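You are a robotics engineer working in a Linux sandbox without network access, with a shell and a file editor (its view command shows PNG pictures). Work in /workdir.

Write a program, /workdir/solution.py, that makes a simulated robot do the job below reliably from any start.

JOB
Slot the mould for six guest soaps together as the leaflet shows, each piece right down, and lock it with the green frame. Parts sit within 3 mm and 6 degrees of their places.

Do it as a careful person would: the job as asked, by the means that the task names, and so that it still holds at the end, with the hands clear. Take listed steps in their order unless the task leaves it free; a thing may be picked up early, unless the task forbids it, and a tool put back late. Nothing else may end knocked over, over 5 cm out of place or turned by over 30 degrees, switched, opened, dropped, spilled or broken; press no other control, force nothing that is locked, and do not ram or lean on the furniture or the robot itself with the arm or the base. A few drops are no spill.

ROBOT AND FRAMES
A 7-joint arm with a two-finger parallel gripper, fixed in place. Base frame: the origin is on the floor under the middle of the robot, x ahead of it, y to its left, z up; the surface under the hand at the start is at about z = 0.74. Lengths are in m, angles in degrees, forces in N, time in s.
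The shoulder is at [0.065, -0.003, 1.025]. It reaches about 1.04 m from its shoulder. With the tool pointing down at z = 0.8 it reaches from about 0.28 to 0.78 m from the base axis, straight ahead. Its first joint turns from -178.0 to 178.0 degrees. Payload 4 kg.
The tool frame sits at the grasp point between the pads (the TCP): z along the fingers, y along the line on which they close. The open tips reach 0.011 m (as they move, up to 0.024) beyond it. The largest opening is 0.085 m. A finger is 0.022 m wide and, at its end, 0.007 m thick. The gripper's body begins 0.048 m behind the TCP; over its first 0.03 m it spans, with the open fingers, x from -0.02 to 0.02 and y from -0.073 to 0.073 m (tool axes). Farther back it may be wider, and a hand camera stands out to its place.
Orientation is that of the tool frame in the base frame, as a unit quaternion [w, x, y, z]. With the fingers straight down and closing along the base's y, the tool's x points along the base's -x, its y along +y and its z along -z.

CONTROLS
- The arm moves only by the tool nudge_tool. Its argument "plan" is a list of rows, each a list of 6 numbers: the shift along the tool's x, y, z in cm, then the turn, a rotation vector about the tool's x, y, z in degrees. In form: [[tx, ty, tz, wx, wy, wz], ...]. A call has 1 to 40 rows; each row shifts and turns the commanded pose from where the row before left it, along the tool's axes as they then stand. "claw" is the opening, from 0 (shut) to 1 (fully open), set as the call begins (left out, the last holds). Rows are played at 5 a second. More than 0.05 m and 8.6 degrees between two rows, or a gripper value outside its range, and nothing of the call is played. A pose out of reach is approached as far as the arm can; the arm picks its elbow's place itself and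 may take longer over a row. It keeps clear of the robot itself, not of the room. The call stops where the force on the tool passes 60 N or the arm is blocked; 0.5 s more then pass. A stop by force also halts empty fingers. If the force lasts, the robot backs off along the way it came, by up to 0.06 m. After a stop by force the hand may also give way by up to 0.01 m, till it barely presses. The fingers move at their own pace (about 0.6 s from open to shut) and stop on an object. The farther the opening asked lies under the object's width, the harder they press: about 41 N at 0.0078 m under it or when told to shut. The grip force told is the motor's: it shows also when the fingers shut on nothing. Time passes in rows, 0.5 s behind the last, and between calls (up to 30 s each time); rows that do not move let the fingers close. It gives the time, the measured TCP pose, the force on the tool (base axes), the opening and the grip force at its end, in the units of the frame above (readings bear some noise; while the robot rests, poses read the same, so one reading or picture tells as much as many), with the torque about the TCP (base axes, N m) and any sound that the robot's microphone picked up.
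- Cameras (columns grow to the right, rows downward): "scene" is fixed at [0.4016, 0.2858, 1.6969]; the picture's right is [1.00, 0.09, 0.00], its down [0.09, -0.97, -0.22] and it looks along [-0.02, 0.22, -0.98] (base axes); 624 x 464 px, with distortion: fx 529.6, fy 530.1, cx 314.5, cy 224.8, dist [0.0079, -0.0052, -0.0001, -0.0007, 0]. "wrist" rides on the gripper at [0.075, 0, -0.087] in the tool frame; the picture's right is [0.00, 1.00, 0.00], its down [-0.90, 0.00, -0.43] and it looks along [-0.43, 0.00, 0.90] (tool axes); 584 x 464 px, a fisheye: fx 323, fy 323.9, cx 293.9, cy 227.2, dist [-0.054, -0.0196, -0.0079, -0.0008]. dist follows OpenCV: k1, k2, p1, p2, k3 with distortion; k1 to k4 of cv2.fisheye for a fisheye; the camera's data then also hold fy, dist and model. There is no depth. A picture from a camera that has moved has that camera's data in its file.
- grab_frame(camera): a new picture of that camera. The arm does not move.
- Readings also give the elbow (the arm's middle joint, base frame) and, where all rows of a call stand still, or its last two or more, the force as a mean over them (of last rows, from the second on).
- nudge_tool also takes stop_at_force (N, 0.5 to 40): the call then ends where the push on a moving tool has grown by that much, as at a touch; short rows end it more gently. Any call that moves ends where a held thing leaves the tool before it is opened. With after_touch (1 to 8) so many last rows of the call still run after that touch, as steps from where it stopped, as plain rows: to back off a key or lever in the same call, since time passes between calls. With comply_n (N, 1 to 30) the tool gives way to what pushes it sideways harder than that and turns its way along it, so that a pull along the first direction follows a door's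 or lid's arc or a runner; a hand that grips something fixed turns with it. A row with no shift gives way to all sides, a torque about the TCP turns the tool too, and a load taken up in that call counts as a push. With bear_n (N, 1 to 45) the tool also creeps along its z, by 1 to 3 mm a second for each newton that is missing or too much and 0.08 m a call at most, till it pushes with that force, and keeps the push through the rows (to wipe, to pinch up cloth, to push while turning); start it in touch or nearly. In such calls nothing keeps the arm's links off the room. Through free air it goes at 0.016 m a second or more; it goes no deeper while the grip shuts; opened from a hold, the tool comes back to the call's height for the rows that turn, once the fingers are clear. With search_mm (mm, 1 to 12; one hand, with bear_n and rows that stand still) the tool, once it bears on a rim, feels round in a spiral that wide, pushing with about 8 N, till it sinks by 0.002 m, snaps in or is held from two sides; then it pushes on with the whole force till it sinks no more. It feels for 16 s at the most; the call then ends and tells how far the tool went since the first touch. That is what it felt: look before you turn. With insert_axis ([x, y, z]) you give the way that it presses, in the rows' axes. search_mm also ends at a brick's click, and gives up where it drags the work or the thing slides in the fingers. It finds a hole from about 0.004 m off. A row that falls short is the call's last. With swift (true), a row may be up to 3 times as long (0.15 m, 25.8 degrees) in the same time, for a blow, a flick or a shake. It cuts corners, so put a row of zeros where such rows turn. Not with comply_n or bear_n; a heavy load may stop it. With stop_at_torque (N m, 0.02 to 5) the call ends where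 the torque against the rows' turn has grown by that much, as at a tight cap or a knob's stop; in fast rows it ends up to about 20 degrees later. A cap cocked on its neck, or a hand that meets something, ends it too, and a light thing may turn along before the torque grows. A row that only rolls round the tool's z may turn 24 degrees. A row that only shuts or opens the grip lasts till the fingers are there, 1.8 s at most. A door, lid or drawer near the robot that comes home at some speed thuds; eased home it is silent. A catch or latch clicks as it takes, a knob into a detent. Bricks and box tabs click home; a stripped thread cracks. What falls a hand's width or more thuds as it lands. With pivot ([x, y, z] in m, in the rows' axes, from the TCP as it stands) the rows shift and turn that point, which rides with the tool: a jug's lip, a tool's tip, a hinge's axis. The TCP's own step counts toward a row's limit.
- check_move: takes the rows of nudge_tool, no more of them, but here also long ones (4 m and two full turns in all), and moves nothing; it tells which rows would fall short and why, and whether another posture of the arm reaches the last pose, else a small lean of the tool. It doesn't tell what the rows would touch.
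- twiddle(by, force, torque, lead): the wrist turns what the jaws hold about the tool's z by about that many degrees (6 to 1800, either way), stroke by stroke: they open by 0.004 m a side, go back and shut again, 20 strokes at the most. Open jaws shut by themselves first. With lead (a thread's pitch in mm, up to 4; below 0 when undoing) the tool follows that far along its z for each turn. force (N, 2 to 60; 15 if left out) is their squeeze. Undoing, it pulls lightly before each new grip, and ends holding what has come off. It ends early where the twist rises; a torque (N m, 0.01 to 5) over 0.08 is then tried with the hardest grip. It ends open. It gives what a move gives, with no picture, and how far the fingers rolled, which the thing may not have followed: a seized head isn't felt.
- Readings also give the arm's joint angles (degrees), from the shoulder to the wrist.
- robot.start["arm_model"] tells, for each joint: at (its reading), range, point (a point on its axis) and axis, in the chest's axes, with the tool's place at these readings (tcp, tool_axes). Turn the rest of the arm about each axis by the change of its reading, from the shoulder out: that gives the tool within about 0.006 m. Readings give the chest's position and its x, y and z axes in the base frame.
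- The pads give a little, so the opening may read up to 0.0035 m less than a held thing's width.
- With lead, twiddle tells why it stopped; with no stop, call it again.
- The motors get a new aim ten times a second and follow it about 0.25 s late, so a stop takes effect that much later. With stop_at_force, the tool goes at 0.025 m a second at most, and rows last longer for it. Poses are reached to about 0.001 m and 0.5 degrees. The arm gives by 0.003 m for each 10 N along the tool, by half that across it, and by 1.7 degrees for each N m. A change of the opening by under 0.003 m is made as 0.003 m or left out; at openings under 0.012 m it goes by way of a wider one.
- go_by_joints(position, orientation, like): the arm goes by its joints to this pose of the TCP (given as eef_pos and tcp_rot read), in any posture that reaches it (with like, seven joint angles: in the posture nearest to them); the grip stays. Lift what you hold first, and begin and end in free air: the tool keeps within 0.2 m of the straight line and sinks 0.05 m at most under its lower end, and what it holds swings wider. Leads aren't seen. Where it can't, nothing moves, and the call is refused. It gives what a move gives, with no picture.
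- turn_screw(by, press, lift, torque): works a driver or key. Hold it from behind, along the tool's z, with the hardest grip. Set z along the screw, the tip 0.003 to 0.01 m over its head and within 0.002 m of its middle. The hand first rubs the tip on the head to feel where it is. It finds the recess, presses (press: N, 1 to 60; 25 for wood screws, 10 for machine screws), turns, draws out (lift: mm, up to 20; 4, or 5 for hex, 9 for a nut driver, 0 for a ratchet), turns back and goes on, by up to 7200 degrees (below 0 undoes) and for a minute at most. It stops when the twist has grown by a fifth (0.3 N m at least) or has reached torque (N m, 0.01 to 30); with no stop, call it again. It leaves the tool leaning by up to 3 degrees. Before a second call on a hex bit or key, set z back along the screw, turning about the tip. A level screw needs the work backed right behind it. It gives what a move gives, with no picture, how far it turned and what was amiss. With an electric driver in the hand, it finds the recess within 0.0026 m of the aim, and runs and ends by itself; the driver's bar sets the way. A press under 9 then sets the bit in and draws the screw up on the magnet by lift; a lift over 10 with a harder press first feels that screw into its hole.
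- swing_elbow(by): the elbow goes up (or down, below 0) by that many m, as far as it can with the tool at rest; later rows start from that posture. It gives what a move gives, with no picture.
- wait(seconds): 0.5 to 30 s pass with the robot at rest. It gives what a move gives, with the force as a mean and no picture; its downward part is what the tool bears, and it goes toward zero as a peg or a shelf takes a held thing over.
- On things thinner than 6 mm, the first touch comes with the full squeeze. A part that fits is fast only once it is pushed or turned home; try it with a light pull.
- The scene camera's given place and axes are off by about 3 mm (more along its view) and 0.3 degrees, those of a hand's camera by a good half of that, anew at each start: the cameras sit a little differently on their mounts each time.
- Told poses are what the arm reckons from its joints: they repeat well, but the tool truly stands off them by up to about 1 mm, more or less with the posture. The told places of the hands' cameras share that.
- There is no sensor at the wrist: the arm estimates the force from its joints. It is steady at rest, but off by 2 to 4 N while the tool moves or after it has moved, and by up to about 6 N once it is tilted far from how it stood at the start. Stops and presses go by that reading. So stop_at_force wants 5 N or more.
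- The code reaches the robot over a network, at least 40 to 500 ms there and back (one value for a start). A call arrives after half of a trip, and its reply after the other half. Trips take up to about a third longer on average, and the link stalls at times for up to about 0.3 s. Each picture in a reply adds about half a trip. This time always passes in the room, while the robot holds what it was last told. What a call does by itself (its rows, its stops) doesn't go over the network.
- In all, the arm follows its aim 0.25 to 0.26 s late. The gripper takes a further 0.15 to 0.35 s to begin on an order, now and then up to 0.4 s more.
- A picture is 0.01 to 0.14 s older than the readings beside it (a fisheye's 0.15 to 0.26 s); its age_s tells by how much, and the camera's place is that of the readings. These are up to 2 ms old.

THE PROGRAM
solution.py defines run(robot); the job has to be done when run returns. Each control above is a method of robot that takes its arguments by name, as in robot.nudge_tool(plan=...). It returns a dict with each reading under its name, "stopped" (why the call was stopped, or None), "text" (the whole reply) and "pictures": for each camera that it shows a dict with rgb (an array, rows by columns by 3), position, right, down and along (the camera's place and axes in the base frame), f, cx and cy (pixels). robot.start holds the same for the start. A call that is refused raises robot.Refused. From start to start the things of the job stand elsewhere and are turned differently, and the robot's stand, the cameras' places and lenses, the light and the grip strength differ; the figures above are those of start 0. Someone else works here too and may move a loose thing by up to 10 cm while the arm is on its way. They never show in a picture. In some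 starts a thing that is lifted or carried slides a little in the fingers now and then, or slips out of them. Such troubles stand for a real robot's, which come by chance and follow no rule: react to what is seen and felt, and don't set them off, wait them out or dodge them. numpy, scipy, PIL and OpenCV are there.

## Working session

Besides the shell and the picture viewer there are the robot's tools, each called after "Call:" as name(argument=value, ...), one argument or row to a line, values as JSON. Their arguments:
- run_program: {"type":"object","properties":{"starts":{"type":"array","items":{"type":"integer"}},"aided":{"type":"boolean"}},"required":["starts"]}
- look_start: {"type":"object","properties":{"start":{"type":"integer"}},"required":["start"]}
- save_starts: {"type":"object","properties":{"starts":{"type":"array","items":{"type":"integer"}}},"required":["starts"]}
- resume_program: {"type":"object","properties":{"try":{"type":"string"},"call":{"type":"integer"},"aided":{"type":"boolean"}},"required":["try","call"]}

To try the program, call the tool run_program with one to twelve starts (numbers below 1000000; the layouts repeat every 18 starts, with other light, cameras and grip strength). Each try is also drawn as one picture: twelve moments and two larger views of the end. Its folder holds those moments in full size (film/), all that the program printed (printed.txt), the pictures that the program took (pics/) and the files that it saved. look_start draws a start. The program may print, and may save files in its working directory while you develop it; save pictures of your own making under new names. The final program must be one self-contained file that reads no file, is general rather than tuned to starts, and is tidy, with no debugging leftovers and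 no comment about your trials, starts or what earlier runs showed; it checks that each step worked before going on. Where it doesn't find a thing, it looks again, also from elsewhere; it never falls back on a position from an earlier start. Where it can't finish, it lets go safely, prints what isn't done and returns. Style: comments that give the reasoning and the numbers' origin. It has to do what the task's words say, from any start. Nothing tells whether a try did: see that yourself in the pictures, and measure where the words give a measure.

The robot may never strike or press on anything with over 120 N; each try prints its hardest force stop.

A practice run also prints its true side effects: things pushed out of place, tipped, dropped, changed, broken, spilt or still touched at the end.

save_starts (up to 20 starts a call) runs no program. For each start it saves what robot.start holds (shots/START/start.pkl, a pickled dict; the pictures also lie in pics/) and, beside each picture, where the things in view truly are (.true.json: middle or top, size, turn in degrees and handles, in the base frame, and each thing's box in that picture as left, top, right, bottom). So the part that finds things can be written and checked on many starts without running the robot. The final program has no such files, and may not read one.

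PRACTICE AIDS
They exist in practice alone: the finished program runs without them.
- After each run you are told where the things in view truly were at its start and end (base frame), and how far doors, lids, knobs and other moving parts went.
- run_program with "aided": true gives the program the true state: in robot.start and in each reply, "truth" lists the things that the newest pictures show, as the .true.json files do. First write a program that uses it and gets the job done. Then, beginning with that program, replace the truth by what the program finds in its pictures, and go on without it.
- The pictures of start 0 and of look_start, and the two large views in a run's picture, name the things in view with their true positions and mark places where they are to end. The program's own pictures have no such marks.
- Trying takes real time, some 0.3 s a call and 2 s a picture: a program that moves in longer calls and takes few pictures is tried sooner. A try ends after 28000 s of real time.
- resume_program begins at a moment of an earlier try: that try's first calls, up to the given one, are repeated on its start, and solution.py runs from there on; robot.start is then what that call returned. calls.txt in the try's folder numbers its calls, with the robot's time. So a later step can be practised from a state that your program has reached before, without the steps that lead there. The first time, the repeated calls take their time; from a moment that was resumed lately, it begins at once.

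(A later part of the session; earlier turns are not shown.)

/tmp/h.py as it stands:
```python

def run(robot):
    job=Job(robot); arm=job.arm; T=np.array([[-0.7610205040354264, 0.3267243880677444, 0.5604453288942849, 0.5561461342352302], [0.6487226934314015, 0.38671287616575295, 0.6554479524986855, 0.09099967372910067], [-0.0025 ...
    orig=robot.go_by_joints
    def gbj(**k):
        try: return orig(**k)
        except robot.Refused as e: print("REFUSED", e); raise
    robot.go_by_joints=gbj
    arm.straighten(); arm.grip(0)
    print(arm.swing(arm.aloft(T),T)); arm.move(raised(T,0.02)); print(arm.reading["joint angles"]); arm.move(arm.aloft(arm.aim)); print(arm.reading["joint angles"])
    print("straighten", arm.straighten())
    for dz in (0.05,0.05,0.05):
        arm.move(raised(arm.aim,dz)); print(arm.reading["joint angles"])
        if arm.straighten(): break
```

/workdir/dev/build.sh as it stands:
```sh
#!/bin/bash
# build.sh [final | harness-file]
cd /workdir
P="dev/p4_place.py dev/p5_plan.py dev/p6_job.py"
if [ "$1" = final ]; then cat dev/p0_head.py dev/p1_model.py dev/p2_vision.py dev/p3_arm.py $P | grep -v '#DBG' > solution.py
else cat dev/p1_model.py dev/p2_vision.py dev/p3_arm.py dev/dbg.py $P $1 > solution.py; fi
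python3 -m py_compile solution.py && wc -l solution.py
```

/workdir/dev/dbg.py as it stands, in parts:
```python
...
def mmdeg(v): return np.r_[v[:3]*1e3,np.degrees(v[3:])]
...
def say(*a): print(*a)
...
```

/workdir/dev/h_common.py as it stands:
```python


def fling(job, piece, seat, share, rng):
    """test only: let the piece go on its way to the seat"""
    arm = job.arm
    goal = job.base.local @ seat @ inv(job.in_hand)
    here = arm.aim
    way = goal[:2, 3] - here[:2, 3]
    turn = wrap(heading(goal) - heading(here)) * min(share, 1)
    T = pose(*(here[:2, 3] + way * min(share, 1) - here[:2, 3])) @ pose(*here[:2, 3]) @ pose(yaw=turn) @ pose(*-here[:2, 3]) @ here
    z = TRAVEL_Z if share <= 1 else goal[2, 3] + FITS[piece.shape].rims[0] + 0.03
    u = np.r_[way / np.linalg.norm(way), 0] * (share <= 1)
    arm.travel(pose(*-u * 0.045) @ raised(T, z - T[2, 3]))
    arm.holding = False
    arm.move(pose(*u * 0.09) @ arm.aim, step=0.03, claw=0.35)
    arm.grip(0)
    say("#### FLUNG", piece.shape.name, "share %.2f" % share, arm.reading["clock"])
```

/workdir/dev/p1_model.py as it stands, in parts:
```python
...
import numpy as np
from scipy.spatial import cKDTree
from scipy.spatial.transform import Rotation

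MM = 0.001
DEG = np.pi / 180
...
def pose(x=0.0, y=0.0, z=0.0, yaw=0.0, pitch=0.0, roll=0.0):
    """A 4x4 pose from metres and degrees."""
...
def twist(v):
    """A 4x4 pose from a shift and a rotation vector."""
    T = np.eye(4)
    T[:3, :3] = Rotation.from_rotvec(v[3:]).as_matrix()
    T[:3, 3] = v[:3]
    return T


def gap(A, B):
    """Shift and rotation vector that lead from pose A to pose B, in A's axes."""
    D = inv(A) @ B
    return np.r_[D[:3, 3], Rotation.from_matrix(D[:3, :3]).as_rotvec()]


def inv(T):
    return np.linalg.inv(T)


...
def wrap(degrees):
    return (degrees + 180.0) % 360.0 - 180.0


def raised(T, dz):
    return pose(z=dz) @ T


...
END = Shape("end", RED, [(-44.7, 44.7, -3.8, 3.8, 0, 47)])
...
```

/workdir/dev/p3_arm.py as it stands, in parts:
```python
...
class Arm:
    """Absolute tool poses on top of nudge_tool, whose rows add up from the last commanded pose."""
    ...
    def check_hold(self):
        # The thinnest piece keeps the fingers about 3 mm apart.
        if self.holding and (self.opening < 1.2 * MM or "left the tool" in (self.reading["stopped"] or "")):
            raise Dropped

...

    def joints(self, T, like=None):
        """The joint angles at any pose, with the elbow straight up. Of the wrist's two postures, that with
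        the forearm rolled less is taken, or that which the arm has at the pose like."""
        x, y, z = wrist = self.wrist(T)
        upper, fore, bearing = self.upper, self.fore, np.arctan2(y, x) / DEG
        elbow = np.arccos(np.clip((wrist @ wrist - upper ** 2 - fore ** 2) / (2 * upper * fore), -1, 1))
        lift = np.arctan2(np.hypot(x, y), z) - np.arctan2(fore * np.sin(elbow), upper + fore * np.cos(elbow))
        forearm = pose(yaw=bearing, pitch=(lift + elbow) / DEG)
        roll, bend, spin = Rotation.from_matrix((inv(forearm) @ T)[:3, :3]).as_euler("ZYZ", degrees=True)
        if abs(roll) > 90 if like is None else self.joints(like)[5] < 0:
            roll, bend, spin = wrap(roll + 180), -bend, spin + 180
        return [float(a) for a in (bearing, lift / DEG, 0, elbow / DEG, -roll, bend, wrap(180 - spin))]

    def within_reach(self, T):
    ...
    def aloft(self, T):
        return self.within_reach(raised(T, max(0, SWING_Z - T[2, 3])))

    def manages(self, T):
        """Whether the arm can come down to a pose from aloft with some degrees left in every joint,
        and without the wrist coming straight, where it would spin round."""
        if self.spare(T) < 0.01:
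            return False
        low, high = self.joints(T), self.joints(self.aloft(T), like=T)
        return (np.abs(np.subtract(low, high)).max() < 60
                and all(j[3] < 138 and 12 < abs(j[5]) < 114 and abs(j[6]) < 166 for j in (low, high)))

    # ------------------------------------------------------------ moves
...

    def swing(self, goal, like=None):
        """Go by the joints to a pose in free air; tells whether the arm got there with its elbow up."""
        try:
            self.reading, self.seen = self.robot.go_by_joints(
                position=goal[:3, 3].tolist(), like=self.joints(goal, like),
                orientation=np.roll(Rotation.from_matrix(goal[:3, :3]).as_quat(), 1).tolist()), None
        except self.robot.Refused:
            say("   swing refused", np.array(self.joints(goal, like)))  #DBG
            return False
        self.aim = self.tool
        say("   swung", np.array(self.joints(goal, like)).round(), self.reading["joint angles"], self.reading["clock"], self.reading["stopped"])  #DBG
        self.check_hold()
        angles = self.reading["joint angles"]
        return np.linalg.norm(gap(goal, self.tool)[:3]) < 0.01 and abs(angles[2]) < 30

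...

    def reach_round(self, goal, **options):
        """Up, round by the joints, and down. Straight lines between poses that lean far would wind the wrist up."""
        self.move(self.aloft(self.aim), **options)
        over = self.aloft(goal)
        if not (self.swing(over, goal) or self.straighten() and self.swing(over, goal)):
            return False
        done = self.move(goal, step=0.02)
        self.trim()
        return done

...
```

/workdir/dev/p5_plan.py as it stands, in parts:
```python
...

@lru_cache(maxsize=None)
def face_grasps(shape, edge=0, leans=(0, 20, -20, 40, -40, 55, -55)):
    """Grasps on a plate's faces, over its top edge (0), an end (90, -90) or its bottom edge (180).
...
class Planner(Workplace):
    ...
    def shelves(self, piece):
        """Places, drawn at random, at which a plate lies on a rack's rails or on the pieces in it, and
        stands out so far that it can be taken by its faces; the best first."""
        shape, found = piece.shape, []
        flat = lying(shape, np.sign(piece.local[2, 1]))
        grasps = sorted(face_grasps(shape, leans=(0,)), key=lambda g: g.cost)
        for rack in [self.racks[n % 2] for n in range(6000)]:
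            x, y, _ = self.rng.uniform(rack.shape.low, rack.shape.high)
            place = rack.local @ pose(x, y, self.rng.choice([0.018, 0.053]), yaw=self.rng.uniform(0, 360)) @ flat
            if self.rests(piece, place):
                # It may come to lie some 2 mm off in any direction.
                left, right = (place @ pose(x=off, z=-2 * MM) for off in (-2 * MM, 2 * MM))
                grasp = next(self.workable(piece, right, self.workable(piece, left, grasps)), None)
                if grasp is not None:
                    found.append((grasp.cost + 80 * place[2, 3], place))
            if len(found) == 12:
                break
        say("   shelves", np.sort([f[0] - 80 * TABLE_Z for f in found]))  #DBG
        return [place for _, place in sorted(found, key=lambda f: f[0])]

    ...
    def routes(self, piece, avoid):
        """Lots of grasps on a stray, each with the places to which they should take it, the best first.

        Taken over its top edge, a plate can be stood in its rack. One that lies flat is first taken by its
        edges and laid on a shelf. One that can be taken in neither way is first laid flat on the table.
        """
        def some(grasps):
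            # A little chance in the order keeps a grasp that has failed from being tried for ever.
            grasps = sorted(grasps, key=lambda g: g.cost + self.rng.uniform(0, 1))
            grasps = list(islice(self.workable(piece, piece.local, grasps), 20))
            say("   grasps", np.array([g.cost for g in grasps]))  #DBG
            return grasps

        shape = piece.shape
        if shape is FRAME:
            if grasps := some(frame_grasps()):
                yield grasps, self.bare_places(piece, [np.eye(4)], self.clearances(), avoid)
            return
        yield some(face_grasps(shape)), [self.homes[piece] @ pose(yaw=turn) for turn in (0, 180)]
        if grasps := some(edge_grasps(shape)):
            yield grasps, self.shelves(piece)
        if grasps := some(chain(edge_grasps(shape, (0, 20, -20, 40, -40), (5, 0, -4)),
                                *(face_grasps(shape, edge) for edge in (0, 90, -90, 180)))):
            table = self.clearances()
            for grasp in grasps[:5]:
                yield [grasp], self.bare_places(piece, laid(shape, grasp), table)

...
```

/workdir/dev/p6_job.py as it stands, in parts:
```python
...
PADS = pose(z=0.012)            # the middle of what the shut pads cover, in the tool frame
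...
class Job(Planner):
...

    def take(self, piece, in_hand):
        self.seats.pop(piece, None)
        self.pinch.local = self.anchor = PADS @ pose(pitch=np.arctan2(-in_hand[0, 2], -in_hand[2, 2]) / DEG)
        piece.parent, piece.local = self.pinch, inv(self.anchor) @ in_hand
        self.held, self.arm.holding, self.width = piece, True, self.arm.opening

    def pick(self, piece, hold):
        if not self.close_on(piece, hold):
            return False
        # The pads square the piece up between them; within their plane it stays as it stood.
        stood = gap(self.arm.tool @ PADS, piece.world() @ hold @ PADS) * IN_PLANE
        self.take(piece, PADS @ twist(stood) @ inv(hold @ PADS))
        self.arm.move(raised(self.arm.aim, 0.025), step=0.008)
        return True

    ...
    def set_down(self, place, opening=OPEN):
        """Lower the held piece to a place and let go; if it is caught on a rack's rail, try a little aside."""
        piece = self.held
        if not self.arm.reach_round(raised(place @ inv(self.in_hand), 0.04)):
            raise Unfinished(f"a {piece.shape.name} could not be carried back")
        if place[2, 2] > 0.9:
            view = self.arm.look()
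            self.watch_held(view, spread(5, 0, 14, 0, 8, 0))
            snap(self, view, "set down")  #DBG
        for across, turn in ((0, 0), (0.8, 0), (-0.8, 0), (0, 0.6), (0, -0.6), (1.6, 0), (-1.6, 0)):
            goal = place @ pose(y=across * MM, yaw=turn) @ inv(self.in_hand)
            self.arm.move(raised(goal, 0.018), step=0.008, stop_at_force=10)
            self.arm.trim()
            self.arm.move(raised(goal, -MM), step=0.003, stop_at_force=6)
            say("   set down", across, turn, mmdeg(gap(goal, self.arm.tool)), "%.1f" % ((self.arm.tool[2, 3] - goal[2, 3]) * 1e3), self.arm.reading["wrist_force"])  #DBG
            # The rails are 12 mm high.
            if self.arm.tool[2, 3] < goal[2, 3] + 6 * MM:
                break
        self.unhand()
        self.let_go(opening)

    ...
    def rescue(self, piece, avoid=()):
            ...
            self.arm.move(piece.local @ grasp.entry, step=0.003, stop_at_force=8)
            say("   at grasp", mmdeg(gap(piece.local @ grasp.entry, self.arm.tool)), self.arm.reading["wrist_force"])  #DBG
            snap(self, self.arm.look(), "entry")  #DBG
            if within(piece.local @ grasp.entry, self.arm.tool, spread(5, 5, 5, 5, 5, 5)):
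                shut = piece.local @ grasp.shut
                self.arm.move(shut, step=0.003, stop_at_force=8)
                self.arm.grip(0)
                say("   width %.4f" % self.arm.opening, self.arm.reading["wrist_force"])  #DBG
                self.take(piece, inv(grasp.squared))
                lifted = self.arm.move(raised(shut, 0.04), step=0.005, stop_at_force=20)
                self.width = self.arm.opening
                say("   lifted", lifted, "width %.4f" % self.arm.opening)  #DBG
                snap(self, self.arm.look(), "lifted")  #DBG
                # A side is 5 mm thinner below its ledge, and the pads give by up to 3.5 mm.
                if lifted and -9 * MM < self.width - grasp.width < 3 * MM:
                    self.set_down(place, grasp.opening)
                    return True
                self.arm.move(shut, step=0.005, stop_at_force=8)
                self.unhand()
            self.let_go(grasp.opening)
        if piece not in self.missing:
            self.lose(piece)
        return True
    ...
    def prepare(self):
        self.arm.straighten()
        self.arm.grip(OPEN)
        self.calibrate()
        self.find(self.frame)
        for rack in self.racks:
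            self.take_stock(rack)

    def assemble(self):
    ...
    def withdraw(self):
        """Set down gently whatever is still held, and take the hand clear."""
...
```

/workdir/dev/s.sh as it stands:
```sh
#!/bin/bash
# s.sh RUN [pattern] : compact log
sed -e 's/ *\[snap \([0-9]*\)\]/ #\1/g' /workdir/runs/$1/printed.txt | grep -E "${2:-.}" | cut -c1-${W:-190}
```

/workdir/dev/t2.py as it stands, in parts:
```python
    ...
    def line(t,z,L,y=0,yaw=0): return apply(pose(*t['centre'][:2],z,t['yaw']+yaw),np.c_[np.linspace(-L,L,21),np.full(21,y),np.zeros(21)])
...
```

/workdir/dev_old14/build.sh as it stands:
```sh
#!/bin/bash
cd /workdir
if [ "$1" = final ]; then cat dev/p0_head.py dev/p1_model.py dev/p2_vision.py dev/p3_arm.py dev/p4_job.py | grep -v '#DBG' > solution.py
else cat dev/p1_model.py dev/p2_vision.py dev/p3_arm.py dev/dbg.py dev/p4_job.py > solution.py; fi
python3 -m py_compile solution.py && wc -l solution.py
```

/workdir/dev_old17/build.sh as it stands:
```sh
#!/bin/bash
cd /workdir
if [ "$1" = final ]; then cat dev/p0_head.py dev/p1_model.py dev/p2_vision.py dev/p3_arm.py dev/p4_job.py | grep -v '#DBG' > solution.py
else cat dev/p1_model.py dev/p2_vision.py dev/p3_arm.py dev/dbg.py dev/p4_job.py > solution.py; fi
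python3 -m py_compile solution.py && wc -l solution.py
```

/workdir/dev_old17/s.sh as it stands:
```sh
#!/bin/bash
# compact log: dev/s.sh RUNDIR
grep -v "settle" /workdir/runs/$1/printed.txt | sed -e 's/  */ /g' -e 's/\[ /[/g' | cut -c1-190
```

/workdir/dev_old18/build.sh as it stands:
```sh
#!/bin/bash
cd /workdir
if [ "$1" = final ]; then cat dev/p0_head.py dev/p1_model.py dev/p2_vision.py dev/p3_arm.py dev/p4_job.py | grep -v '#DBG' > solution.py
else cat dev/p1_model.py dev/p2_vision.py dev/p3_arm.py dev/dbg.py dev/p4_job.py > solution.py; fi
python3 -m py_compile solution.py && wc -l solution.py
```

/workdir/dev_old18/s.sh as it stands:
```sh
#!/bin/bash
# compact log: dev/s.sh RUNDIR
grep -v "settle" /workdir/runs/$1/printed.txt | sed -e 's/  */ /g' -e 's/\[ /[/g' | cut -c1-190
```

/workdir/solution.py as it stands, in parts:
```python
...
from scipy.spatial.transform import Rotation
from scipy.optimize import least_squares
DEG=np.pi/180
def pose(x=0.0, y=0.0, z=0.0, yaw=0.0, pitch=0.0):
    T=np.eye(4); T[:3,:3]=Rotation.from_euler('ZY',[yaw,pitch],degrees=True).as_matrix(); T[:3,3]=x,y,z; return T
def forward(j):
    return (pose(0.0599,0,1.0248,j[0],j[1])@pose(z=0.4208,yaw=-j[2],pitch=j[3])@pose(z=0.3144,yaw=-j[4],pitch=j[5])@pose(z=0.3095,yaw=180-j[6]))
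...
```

```bash
cd /workdir; cp -r dev dev_old26; cp /tmp/routes.pkl /tmp/routes_old.pkl; python3 - <<'EOF'
import re
def sub(f,a,b):
    s=open(f).read(); assert s.count(a)==1,(f,a,s.count(a)); open(f,'w').write(s.replace(a,b))
f='dev/p3_arm.py'
sub(f,'''    def joints(self, T, like=None):
        """The joint angles at any pose, with the elbow straight up. Of the wrist's two postures, that with
        the forearm rolled less is taken, or that which the arm has at the pose like."""
''','''    def joints(self, T):
        """The joint angles at any pose, with the elbow straight up and the wrist bent its usual way."""
''')
sub(f,'''        if abs(roll) > 90 if like is None else self.joints(like)[5] < 0:
            roll, bend, spin = wrap(roll + 180), -bend, spin + 180
        return [float(a) for a in (bearing, lift / DEG, 0, elbow / DEG, -roll, bend, wrap(180 - spin))]
''','''        return np.array([bearing, lift / DEG, 0, elbow / DEG, -roll, bend, wrap(180 - spin)])

    def tool_at(self, joints):
        bearing, lift, swing, elbow, roll, bend, spin = joints
        return (pose(*self.shoulder, bearing, lift) @ pose(0, 0, self.upper, -swing, elbow)
                @ pose(0, 0, self.fore, -roll, bend) @ pose(0, 0, self.hand_length, 180 - spin))
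''')
sub(f,'''self.joints(self.aloft(T), like=T)
        return (np.abs(np.subtract(low, high)).max() < 60
                and all(j[3] < 138 and 12 < abs(j[5]) < 114 and abs(j[6]) < 166 for j in (low, high)))
''','''self.joints(self.aloft(T))
        return (np.abs(low - high).max() < 60
                and all(j[3] < 138 and 12 < j[5] < 114 and np.abs(j).max() < 166 for j in (low, high)))
''')
s=open(f).read()
a=s.index('    def swing(self'); b=s.index('    def reach_round')
s=s[:a]+'''    def halfway(self, joints):
        """A posture half way to these joint angles, in which the tool stays over the straight line."""
        mean = (self.reading["joint angles"] + joints) / 2
        middle = raised((self.tool + self.tool_at(joints)) / 2, 0.04)[:3, 3]

        def posture(angles):
            return np.r_[angles[:2], 0, angles[2], mean[4:]]
        return posture(least_squares(lambda angles: self.tool_at(posture(angles))[:3, 3] - middle,
                                     [mean[0], 20, 90], bounds=([-175, -30, 10], [175, 70, 135])).x)

    def swing(self, joints, splits=3):
        """Go by the joints to a posture in free air; tells whether the arm got there with its elbow up.
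        A way that is refused is gone in two halves."""
        goal = self.tool_at(joints)
        try:
            self.reading, self.seen = self.robot.go_by_joints(
                position=goal[:3, 3].tolist(), like=joints.tolist(),
                orientation=np.roll(Rotation.from_matrix(goal[:3, :3]).as_quat(), 1).tolist()), None
        except self.robot.Refused:
            say("   swing refused", joints.round())  #DBG
            return splits > 0 and self.swing(self.halfway(joints), splits - 1) and self.swing(joints, splits - 1)
        self.aim = self.tool
        say("   swung", joints.round(), self.reading["joint angles"], self.reading["clock"], self.reading["stopped"])  #DBG
        self.check_hold()
        return np.linalg.norm(gap(goal, self.tool)[:3]) < 0.01 and abs(self.reading["joint angles"][2]) < 30

    def straighten(self):
        """Bring the arm into its plain posture: pointing down at half reach, with room in every joint."""
        return self.swing(np.array([self.joints(self.tool)[0], 19, 0, 79, 0, 82, 90]))

'''+s[b:]
open(f,'w').write(s)
sub(f,'''        over = self.aloft(goal)
        if not (self.swing(over, goal) or self.straighten() and self.swing(over, goal)):
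''','''        over = self.joints(self.aloft(goal))
        if not (self.swing(over) or self.straighten() and self.swing(over)):
''')
sub('dev/p1_model.py','from scipy.spatial import cKDTree\n','from scipy.optimize import least_squares\nfrom scipy.spatial import cKDTree\n')

f='dev/p5_plan.py'
sub(f,'''        yield some(face_grasps(shape)), [''','''        yield some(top_grasps(shape)), [''')
sub(f,'''        grasps = sorted(face_grasps(shape, leans=(0,)), key=lambda g: g.cost)''','''        grasps = sorted(top_grasps(shape, leans=(0,)), key=lambda g: g.cost)''')
sub(f,'''@lru_cache(maxsize=None)
def edge_grasps(''','''def top_grasps(shape, **options):
    """Grasps after which a plate can be stood upright. An end is the same either way up."""
    over = pose(z=shape.high[2], pitch=180)
    grasps = face_grasps(shape, **options)
    return grasps + [g._replace(entry=over @ g.entry, shut=over @ g.shut) for g in grasps if shape is END]


@lru_cache(maxsize=None)
def edge_grasps(''')
f='dev/p6_job.py'
sub(f,'''        self.held, self.arm.holding, self.width = piece, True, self.arm.opening
''','''        self.held, self.arm.holding, self.width = piece, True, width
''')
sub(f,'def take(self, piece, in_hand):','def take(self, piece, in_hand, width):')
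sub(f,'''PADS @ twist(stood) @ inv(hold @ PADS))''','''PADS @ twist(stood) @ inv(hold @ PADS), self.arm.opening)''')
sub(f,'''self.take(piece, inv(grasp.squared))''','''self.take(piece, inv(grasp.squared), grasp.width)''')
sub(f,'''                self.width = self.arm.opening
                say("   lifted"''','''                say("   lifted"''')
sub(f,'''-9 * MM < self.width - grasp.width < 3 * MM''','''-9 * MM < self.arm.opening - grasp.width < 3 * MM''')
sub(f,'''(0, -0.6), (1.6, 0), (-1.6, 0)):''','''(0, -0.6), (1.6, 0), (-1.6, 0), (0, 0)):''')
EOF
dev/s.sh 021_start26 'width' | head; dev/s.sh 022_start2 'RESCUE|width|held|set down' | head -70
```

```text
 #8    width 0.0127 29.1 [1.1, -1.3, 0.1]
 #18    width 0.0097 [0.5, 1.2, 0.3]
   lifted True width 0.0097
 #28    width 0.0127 28.5 [1.4, -0.6, 0.7]
 #30    width 0.0127 28.9 [0.3, -0.4, 0.2]
 #43    width 0.0080 29.0 [0.9, 0.8, 0.3]
 #53    width 0.0080 29.2 [0.9, -0.6, 1.4]
 #63    width 0.0040 25.6 [-0.7, -0.9, 0.1]
 #73    width 0.0040 26.3 [1.0, -1.4, 1.2]
 #83    width 0.0040 25.5 [0.9, -0.8, 1.3]
 #8    width 0.0080 37.8 [0.1, -0.5, 0.0]
RESCUE end opening 30 cost 2.9 tilt 15 to [0.5, 0.279, 0.746] up 1.00 clock 103.9
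 #16    width 0.0080 [-0.1, -0.5, 0.9]
   lifted True width 0.0080
   held 0.72 0.72 [-0.04 -0.18  0.03 -0.01 -0.33  0.34] w 0.0080 T:[-0.3  1.1 -0.2] tilt 0 
 #18    set down 0 0 [ 0.25  0.01 -0.34 -0.14 -0.02  0.1 ] 0.3 [0.3, -1.1, 3.3]
 #22    width 0.0040 34.9 [0.0, -0.7, 0.8]
RESCUE short divider opening 61 cost -2.8 tilt 1 to [0.45, 0.229, 0.795] up 0.00 clock 220.4
 #30    width 0.0468 [-0.3, 0.1, 2.6]
   lifted True width 0.0468
   set down 0 0 [ 0.02 -0.76 -2.14 -0.1  -0.32  0.19] 2.1 [0.0, -0.6, -0.8]
RESCUE short divider opening 30 cost 4.4 tilt 61 to [0.533, 0.246, 0.746] up 1.00 clock 299.8
 #36    width 0.0040 [0.6, 0.6, 1.4]
   lifted True width 0.0040
   held 0.52 0.75 [ 0.49  0.04  4.29 -0.   -0.62  0.21] w 0.0040 T:[-0.9  0.3 -0.7] tilt 0 SLID
   set down 0 0 [-0.21 -0.36 -1.59  0.1   0.04  0.11] 1.6 [0.4, -0.6, 0.3]
 #42    width 0.0128 37.8 [1.2, -0.9, 2.1]
RESCUE side opening 69 cost -2.8 tilt 0 to [0.447, 0.234, 0.797] up 0.00 clock 401.0
 #50    width 0.0552 [-0.5, 1.7, 1.9]
   lifted True width 0.0552
   set down 0 0 [ 0.6   0.11 -1.62  0.29 -0.14  0.12] 1.6 [1.2, -1.6, 1.0]
RESCUE side opening 30 cost 4.4 tilt 60 to [0.18, 0.513, 0.746] up 1.00 clock 480.5
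 #56    width 0.0140 [-0.3, 0.3, 3.6]
   lifted True width 0.0080
   held 0.09 0.09 [-0.05 -0.66  0.    0.   -0.08  0.39] w 0.0080 T:[ -0.7  -2.  -16.9] tilt 1 
   set down 0 0 [ -0.26   0.78 -17.67   0.08   0.33   0.34] 17.7 [0.7, -1.0, -0.1]
   set down 0.8 0 [  1.09   0.06 -17.47  -0.28   0.3   -0.17] 17.5 [0.2, -1.0, -0.5]
   set down -0.8 0 [  0.59   1.3  -17.77  -0.26  -0.06   0.09] 17.8 [1.6, -2.5, 0.6]
   set down 0 0.6 [  0.53   0.87 -17.77   0.    -0.08   0.18] 17.8 [2.2, -3.8, -0.1]
   set down 0 -0.6 [  0.29  -0.07 -17.47   0.02   0.18  -0.41] 17.5 [2.5, -3.1, -0.5]
   set down 1.6 0 [ -0.03  -1.45 -17.67   0.02   0.18   0.19] 17.7 [1.7, -1.3, -0.9]
   set down -1.6 0 [ -0.69   1.25 -17.37  -0.45   0.11   0.09] 17.4 [2.3, -2.5, -0.1]
RESCUE side opening 26 cost 0.0 tilt 4 to [0.18, 0.513, 0.746] up 1.00 clock 554.0
 #66    width 0.0128 [0.4, 0.1, 0.7]
   lifted True width 0.0128
   held 0.75 0.81 [-0.34 -0.01  3.17  0.01 -0.28  0.12] w 0.0128 T:[-0.7 -0.7 -0.1] tilt 2 SLID
   set down 0 0 [-0.34  0.03 -3.1   0.03 -0.03  0.07] 3.1 [0.2, -0.3, 1.8]
 #72    width 0.0040 34.3 [0.2, -1.3, 0.2]
RESCUE long divider opening 61 cost -2.8 tilt 1 to [0.493, 0.218, 0.795] up -0.00 clock 656.1
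 #80    width 0.0472 [0.5, -2.4, 2.1]
   lifted True width 0.0472
   set down 0 0 [-0.01 -0.72 -1.27 -0.09  0.39  0.35] 1.3 [0.5, -0.3, 3.1]
RESCUE long divider opening 30 cost 3.0 tilt 60 to [0.211, 0.481, 0.746] up 1.00 clock 729.5
 #86    width 0.0040 [0.1, -0.3, -1.9]
   lifted True width 0.0040
   held 0.51 0.81 [-0.18 -0.04  3.31 -0.    1.33  0.18] w 0.0040 T:[-0.   0.4 -3. ] tilt 1 SLID
   set down 0 0 [ 0.42 -0.55 -6.92 -0.12  0.41 -0.02] 6.9 [1.6, -1.0, -0.1]
   set down 0.8 0 [ 0.35 -0.58 -6.72 -0.12  0.41 -0.02] 6.7 [-0.3, -1.4, -0.1]
   set down -0.8 0 [ 0.9   0.18 -7.23 -0.09  0.05 -0.02] 7.2 [0.2, -1.0, 0.6]
   set down 0 0.6 [ 0.42 -0.12 -6.92 -0.17  0.26  0.21] 6.9 [0.2, -0.1, 0.8]
   set down 0 -0.6 [ 0.49  0.07 -6.82  0.16  0.03 -0.01] 6.8 [0.9, -0.6, 0.6]
   set down 1.6 0 [-0.43 -0.74 -6.8   0.18  0.29 -0.03] 6.8 [-0.6, 1.1, 0.8]
   set down -1.6 0 [-0.35  0.55 -6.4  -0.43  0.28  0.13] 6.4 [1.4, -1.2, 0.6]
RESCUE long divider opening 26 cost 0.0 tilt 3 to [0.211, 0.481, 0.746] up 1.00 clock 810.6
 #93    width 0.0040 [2.1, -0.8, 0.1]
   lifted True width 0.0040
   held 0.75 0.74 [ 0.08  0.02 -0.22  0.   -0.01  0.17] w 0.0040 T:[-1.8 -0.3 -6.6] tilt 0 
   set down 0 0 [ 0.7  -0.   -7.62 -0.04  0.1  -0.25] 7.6 [0.0, -1.0, 0.2]
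   set down 0.8 0 [ 0.49 -0.45 -7.82 -0.04  0.1   0.22] 7.8 [0.2, -0.2, 0.3]
   set down -0.8 0 [-0.29  0.09 -7.52 -0.11 -0.05 -0.14] 7.5 [-0.3, -1.1, 0.0]
   set down 0 0.6 [ 0.56  0.   -7.62 -0.11 -0.05  0.09] 7.6 [1.0, -0.8, 1.0]
   set down 0 -0.6 [-0.36  0.07 -7.52 -0.04  0.1  -0.02] 7.5 [0.3, -2.0, 2.1]
   set down 1.6 0 [-0.36 -0.97 -7.62 -0.11 -0.05 -0.04] 7.6 [-0.1, -0.5, 0.7]
   set down -1.6 0 [-0.15  0.89 -7.22 -0.26  0.01  0.01] 7.2 [0.5, -0.6, -1.0]
```

```bash
cd /workdir; sed -i 's/def tool_at(self, joints)/def forward(self, joints)/; s/self\.tool_at(/self.forward(/g' dev/p3_arm.py
python3 - <<'EOF'
s=open('/workdir/dev/p3_arm.py').read()
s=s.replace('''    def forward(self, joints):
''','''    def forward(self, joints):
        """The tool's pose at these joint angles."""
''')
open('/workdir/dev/p3_arm.py','w').write(s)
EOF
cat > dev/p0_head.py <<'EOF'
"""Slot the soap mould together in the leaflet's order and lock it with the green frame.

The order is: the two sides into the base's grooves, the two red ends and the two short dividers into
the sides' grooves, the long divider across the short ones, and the frame down onto the sides' ledges.

Every part is a model made of boxes. Colours tell roughly where a part is; fitting its edges to the hand
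camera's pictures then tells it to a few tenths of a millimetre. A held piece is fitted in the same
picture as the mould, so errors of arm and camera cancel and a slide in the fingers shows.

Nothing is taken on trust: each step is checked by a picture, and the next one is chosen from what is
then known. A piece that has fallen is searched for, stood in its rack again and fitted anew.

Lengths are in m and angles in degrees unless noted. The parts' sizes and hues are measured from
pictures; the hand's and the arm's figures are those of the robot's description.
"""
EOF
dev/build.sh final; awk 'length>120' solution.py | wc -l; python3 -m pyflakes solution.py 2>&1 | head; dev/build.sh
python3 - <<'EOF'
import pickle,numpy as np
exec(open('/workdir/solution.py').read())
class R: pass
r=R(); r.start=pickle.load(open('/workdir/shots/6/start.pkl','rb'))
a=Arm(r)
print(a.joints(a.tool), r.start['joint angles'], mmdeg(gap(a.tool,a.forward(a.joints(a.tool)))), mmdeg(gap(a.tool,a.forward(r.start['joint angles']))))
print(a.forward(np.array([a.joints(a.tool)[0], 19, 0, 79, 0, 82, 90])))
print(a.halfway(np.array([-24,22,0,124,-85,57,-129.])))
g=top_grasps(END); print(len(g), g[0].entry, g[len(g)//2].entry)
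EOF
```

```text
1892 solution.py
10
python3.13: No module named pyflakes
1979 solution.py
[  7.96  26.13   0.    82.11  -0.    71.76 172.16] [-23.0, 36.3, -54.5, 80.8, 29.5, 77.9, 147.8] [ 0.  0.  0. -0. -0.  0.] [-9.51 -0.13  6.44 -0.    0.06  0.03]
[[-0.14  0.99  0.    0.5 ]
 [ 0.99  0.14  0.    0.06]
 [-0.    0.   -1.    1.07]
 [ 0.    0.    0.    1.  ]]
[ -7.83  19.61   0.    89.86 -27.75  67.45   9.4 ]
2520 [[ 1.    0.    0.   -0.03]
 [ 0.   -1.   -0.    0.  ]
 [ 0.    0.   -1.    0.05]
 [ 0.    0.    0.    1.  ]] [[-1.    0.   -0.    0.03]
 [ 0.   -1.   -0.    0.  ]
 [-0.   -0.    1.    0.  ]
 [ 0.    0.    0.    1.  ]]
```

Call:
run_program(
  starts=[44,48],
)

```text
start 44: the program ran to its end; ended at 567 s after 378 calls; force stops 0; side effects: none; picture: runs/027_start44/film.png
truly, at the start (base frame, m): mould base middle [0.507, 0.486, 0.748], turned -130.0 degrees; mould side middle [0.218, 0.616, 0.773], turned -135.0 degrees; mould side middle [0.249, 0.585, 0.773], turned -135.0 degrees; mould end middle [0.485, 0.263, 0.769], turned -45.0 degrees; mould end middle [0.571, 0.35, 0.769], turned -45.0 degrees; short divider middle [0.518, 0.231, 0.769], turned -45.0 degrees; short divider middle [0.604, 0.317, 0.769], turned -45.0 degrees; long divider middle [0.282, 0.552, 0.77], turned 45.0 degrees; clamping frame middle [0.333, 0.357, 0.757], turned -38.0 degrees
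truly, at the end (base frame, m): mould base middle [0.478, 0.457, 0.748], turned -129.0 degrees; mould side middle [0.516, 0.426, 0.775], turned 51.0 degrees; mould side middle [0.44, 0.488, 0.775], turned -129.0 degrees; mould end middle [0.422, 0.388, 0.779], turned 51.0 degrees; mould end middle [0.535, 0.526, 0.779], turned 51.0 degrees; short divider middle [0.497, 0.479, 0.779], turned 51.0 degrees; short divider middle [0.46, 0.434, 0.779], turned 51.0 degrees; long divider middle [0.479, 0.457, 0.78], turned 51.0 degrees; clamping frame middle [0.479, 0.457, 0.81], turned -129.0 degrees; leaflet middle [0.658, 0.679, 0.873], turned -45.0 degrees
g divider
   held 0.96 [ 0.17  0.22 -0.22  0.   -0.18  0.12] 
   settle base match 0.77 moved [-0.19 -0.16  0.28 -0.03  0.01  0.03]
      [snap 88]       seen x [0.46 1.26] y [0.07 0.83] z [0.18 0.24] F [-1.2, -0.9, 4.0] drift [-0.23 -1.02  1.21 -1.2 ]
   settle base match 0.86 moved [ 0.12 -0.18 -0.33 -0.06 -0.18  0.  ]
      [snap 89] CHECK long divider [-0.16 -0.92  0.04 -0.39  0.07  0.54] 
AUDIT [0.96 0.95 0.94 0.92 0.99 1.   0.99] lean [0.49 0.17]
      [snap 90]       [snap 91] == frame cost 1.1 clock 517.0
   settle frame match 0.92 moved [-0.22 -0.48  0.38  0.07 -0.01  0.03]
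      [snap 92]    width 0.0095 26.5 [1.2, -0.7, 0.5]
   TOOLDIFF [0.5  0.56 0.1  0.01 0.   0.08]
   held 0.86 0.86 [-0.01  0.28  0.46  0.02  0.31 -0.02] w 0.0095  
   settle base match 0.82 moved [-0.6  -0.01  0.4   0.05 -0.03 -0.09]
      [snap 93]       seen x [0.49 0.49] y [ 0.7  -0.09] z [33.93 33.48] F [0.4, -3.1, 0.4] drift [ 0.    0.   -0.41 -0.3 ]
   TOOLDIFF [ 0.92  0.03  0.04 -0.05  0.03  0.01]
   held 0.85 [-0.04  0.27  0.35 -0.02  0.48 -0.  ] 
   settle base match 0.69 moved [ 0.24 -0.17 -0.17  0.01  0.01 -0.07]
      [snap 94]       seen x [1.86 2.03] y [0.2  1.44] z [12.96 21.04] F [-0.8, -2.2, -1.4] drift [-0.06 -0.06  0.2  -0.35]
PECK frame 0 [0, 0] [1.2 0.  0. ]
   TOOLDIFF [ 0.63  0.2   0.06  0.05 -0.01 -0.03]
   held 0.83 [-0.04  0.27  0.37 -0.08  0.4  -0.  ] 
   settle base match 0.85 moved [-0.43 -0.22 -0.23  0.01 -0.01 -0.02]
      [snap 95]       seen x [1.29 1.44] y [0.21 1.39] z [ 4.66 12.63] F [-1.1, -1.8, -0.7] drift [-0.19 -0.18  0.94  0.12]
PECK frame 1 [0, 0] [-1.2  0.   0. ]
   TOOLDIFF [ 0.82  0.29 -0.22 -0.04 -0.02 -0.05]
   held 0.73 [-0.    0.27  0.63 -0.17  0.14 -0.04] 
   settle base match 0.77 moved [ 0.23  0.04  0.13  0.02 -0.04 -0.05]
      [snap 96]       seen x [-0.32 -0.32] y [0.92 0.84] z [4.93 5.  ] F [-1.7, 0.1, -1.6] drift [-0.12 -0.12  0.95  0.21]
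HOME frame
   TOOLDIFF [ 0.79  0.2   0.09  0.01  0.06 -0.05]
   held 0.80 [ 0.    0.27  0.64 -0.18  0.01  0.02] 
   settle base match 0.79 moved [ 0.18  0.04 -0.2  -0.01  0.01  0.05]
      [snap 97]       seen x [0.39 0.39] y [0.51 0.72] z [-0.1   0.13] F [-0.2, -2.3, 1.9] drift [-0.13 -0.13  1.03  0.41]
   TOOLDIFF [ 0.81 -0.12  0.09  0.03  0.06  0.11]
   settle base match 0.93 moved [ 0.12  0.24  0.11 -0.09 -0.01 -0.07]
      [snap 98] CHECK frame [-0.52 -0.63 -0.15 -0.04 -0.1   0.09] 
AUDIT [0.85 0.9  0.99 0.86 0.83 0.94 1.   0.89] lean [ 0.08 -0.24]
      [snap 99]       [snap 100]

start 48: the program ran to its end; ended at 618 s after 422 calls; force stops 0; side effects: none; picture: runs/027_start48/film.png
truly, at the start (base frame, m): mould base middle [0.591, 0.465, 0.748], turned -144.0 degrees; mould side middle [0.36, 0.546, 0.773], turned -135.0 degrees; mould side middle [0.391, 0.514, 0.773], turned -135.0 degrees; mould end middle [0.626, 0.192, 0.769], turned -45.0 degrees; mould end middle [0.713, 0.279, 0.769], turned -45.0 degrees; short divider middle [0.659, 0.16, 0.769], turned -45.0 degrees; short divider middle [0.745, 0.246, 0.769], turned -45.0 degrees; long divider middle [0.424, 0.482, 0.77], turned 45.0 degrees; clamping frame middle [0.482, 0.27, 0.757], turned -42.0 degrees; new wick middle [0.156, 0.636, 0.756], turned -45.0 degrees; scrap tray middle [0.304, 0.7, 0.751], turned -45.0 degrees
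truly, at the end (base frame, m): mould base middle [0.526, 0.411, 0.748], turned -143.0 degrees; mould side middle [0.556, 0.372, 0.775], turned 37.0 degrees; mould side middle [0.496, 0.451, 0.775], turned -143.0 degrees; mould end middle [0.455, 0.358, 0.779], turned 37.0 degrees; mould end middle [0.597, 0.466, 0.779], turned 37.0 degrees; short divider middle [0.503, 0.395, 0.779], turned 37.0 degrees; short divider middle [0.549, 0.43, 0.779], turned 37.0 degrees; long divider middle [0.526, 0.412, 0.78], turned 38.0 degrees; clamping frame middle [0.526, 0.412, 0.81], turned -143.0 degrees; leaflet middle [0.73, 0.69, 0.873], turned -45.0 degrees; scrap tray middle [0.304, 0.7, 0.751], turned -45.0 degrees
, 0] [0. 0. 0.]
   held 0.65 [ 0.05  0.29 -0.25  0.   -0.08  0.06] 
   settle base match 0.83 moved [-0.01 -0.06  0.11 -0.02  0.06  0.01]
      [snap 98]       seen x [-0.34  0.03] y [-0.74 -0.23] z [18.55 18.79] F [-0.5, 2.0, -1.5] drift [ 0.17 -0.19  1.59 -0.39]
HOME long divider
   held 0.88 [ 0.04  0.28 -0.17  0.   -0.06  0.06] 
   settle base match 0.82 moved [-0.07  0.13 -0.04  0.02 -0.06  0.07]
      [snap 99]       seen x [-0.18  0.78] y [-1.76  0.9 ] z [-0.34  0.  ] F [1.2, -0.7, 1.7] drift [ 0.46 -0.5   2.55 -1.34]
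   settle base match 0.86 moved [-0.27  0.47 -0.23 -0.   -0.05 -0.08]
      [snap 100] CHECK long divider [-1.41 -0.03  0.3  -0.21 -0.06  0.53] 
AUDIT [0.89 0.75 0.97 0.81 0.88 0.94 0.94] lean [0.25 0.21]
      [snap 101]       [snap 102] == frame cost 0.8 clock 570.0
   settle frame match 0.93 moved [ 0.15 -0.1   0.27  0.01  0.09 -0.03]
      [snap 103]    width 0.0095 34.9 [-0.3, 0.8, -0.6]
   held 0.69 0.83 [-1.27  0.29  1.13 -0.14 -0.54 -0.21] w 0.0095  
   settle base match 0.90 moved [-0.1   0.2   0.62  0.09  0.07  0.17]
      [snap 104]       seen x [0.09 0.09] y [1.87 1.64] z [31.97 32.14] F [-1.3, 0.1, -2.4] drift [-0.2  -0.2  -0.65  0.08]
   held 0.84 [-0.23  0.28 -0.05 -0.02  0.48  0.1 ] 
   settle base match 0.69 moved [-0.16  0.11 -0.22  0.01 -0.04 -0.01]
      [snap 105]       seen x [1.86 2.  ] y [-1.57 -0.81] z [14.75 22.1 ] F [2.3, 1.1, -1.4] drift [-0.22 -0.22 -0.64  0.22]
PECK frame 0 [0, 0] [1.2 0.  0. ]
   held 0.84 [-0.5   0.25  0.21 -0.05  0.41  0.01] 
   settle base match 0.79 moved [-0.18  0.31 -0.13 -0.05  0.04 -0.08]
      [snap 106]       seen x [1.04 1.26] y [0.49 0.6 ] z [ 4.57 14.05] F [-1.0, 0.5, -1.4] drift [-0.4  -0.39 -0.45  0.28]
PECK frame 1 [0, 0] [-1.2  0.   0. ]
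   held 0.68 [-0.45  0.3   0.19  0.08  0.13 -0.11] 
   settle base match 0.82 moved [ 0.04 -0.17  0.29  0.   -0.04 -0.01]
      [snap 107]       seen x [-1.21 -1.21] y [-0.11 -0.48] z [4.55 4.07] F [-1.7, -1.4, 0.3] drift [-0.36 -0.36 -0.29  0.08]
HOME frame
   held 0.66 [-0.4   0.26  0.15  0.1   0.19 -0.09] 
   settle base match 0.85 moved [ 0.25  0.05 -0.2  -0.02  0.04  0.  ]
      [snap 108]       seen x [-0.14 -0.14] y [-0.44 -0.5 ] z [-0.32  0.28] F [-0.5, -0.5, 3.9] drift [-0.43 -0.43 -0.06  0.25]
   settle base match 0.91 moved [ 0.02  0.45 -0.13  0.07  0.05 -0.06]
      [snap 109] CHECK frame [ 0.32  0.17  0.01  0.15 -0.05  0.04] 
AUDIT [0.81 0.87 0.93 0.92 0.92 0.97 0.99 0.87] lean [-0.21  0.07]
      [snap 110]       [snap 111]
```

```bash
cd /workdir; cp solution.py /tmp/solution_027.py; for r in 027_start44 027_start48; do dev/s.sh $r 'BRING|RESCUE|swing ref|FAILED|SLID|DROP|LOSE|RECOV|stopped|SOUND'; echo; done
```

```text
   FAILED True 3.2
 #18 #19 BRING NEAR [-30.4  -33.18] room to frame -0.008
RESCUE frame opening 26 cost 0.0 tilt 0 to [0.315, 0.344, 0.74] up 1.00 clock 134.2
LOSE frame
 #24 #25 #26 RECOVERED frame stock
 #28 #29 #30 BRING NEAR [-30.4  -33.18] room to frame 0.013

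   FAILED True 3.6
   FAILED True 5.5
   FAILED True 3.5
 #27 #28 BRING NEAR [-67.48 -59.55] room to frame -0.049
RESCUE frame opening 26 cost 0.0 tilt 0 to [0.239, 0.554, 0.74] up 1.00 clock 177.9
   held 0.80 0.81 [-0.14  0.29  5.95 -0.24  0.17 -0.09] w 0.0095  SLID
 #32    stopped: stopped in row 8: the force on the tool changed by as much as was aske [0.8, 1.3, -0.7] [] [75.3, 42.2, 0.3, 98.8, -0.2, 38.8, -107.8]
LOSE frame
 #33 #34 #35 RECOVERED frame stock
 #37 #38 #39 BRING NEAR [-67.48 -59.55] room to frame 0.154
 #41 BRING NEAR [-3.75 -3.31] room to frame 0.155
   held 0.85 0.82 [-0.    0.17  3.8  -0.02 -0.16  0.09] w 0.0129  SLID
```

View /workdir/runs/027_start48/film.png

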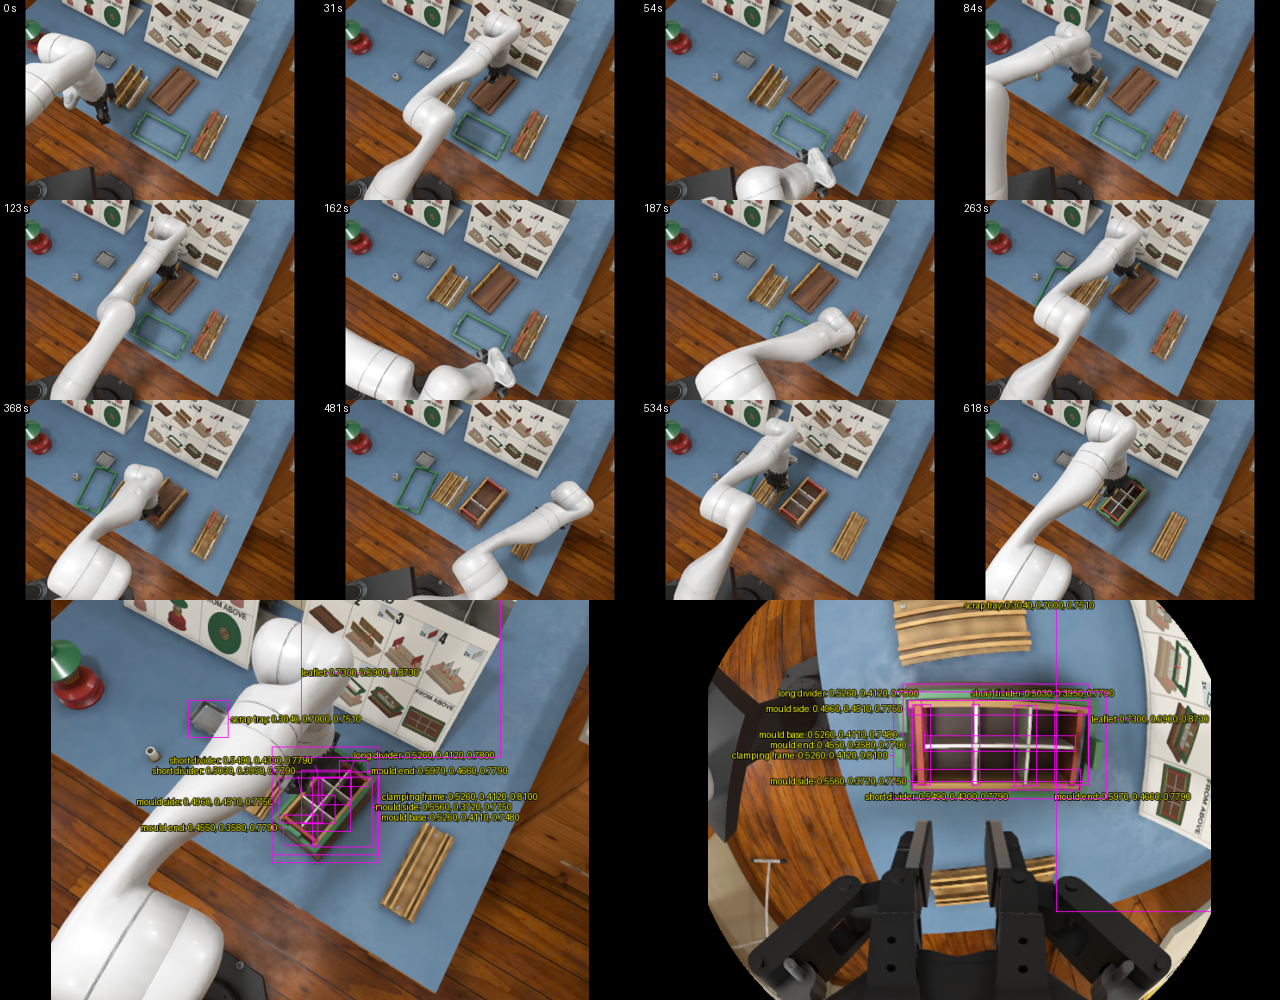

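```bash
cd /workdir; cat > dev/h2.py <<'EOF'

def run(robot):
    job = Job(robot)
    key = int(abs(robot.start["eef_pos"][0] * 1e4 + robot.start["pictures"]["scene"]["f"] * 10))
    rng = np.random.default_rng(key)
    todo = dict(PLANS[0 if abs(robot.start["pictures"]["scene"]["f"] - F0) < 0.01 else 1])
    place = job.place
    def flung(piece, seat):
        share = todo.pop(len(job.seats), None)
        if share is None:
            return place(piece, seat)
        fling(job, piece, seat, share, rng)
        raise Dropped
    job.place = flung
    try:
        job.prepare()
        job.assemble()
        say("#### DONE", job.arm.reading["clock"])
    except (Unfinished, robot.Refused) as reason:
        say("#### NOT DONE", reason)
    job.withdraw()
    import sys
    say(" " * 10)
EOF
python3 -c "
import pickle
for s in (3,7,9,13,16,17): print(s,pickle.load(open(f'/workdir/shots/{s}/start.pkl','rb'))['pictures']['scene']['f'])"
(cat dev/h_common.py; python3 -c "
import pickle
print('F0 =',pickle.load(open('/workdir/shots/3/start.pkl','rb'))['pictures']['scene']['f'])"; echo 'PLANS = [{2: 0.95, 7: 0.6}, {5: 1.2, 6: 0.8}]'; cat dev/h2.py) > /tmp/h.py; dev/build.sh /tmp/h.py
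```

```text
3 637.4
7 465.0
9 637.4
13 637.4
16 444.5
17 615.1
2021 solution.py
```

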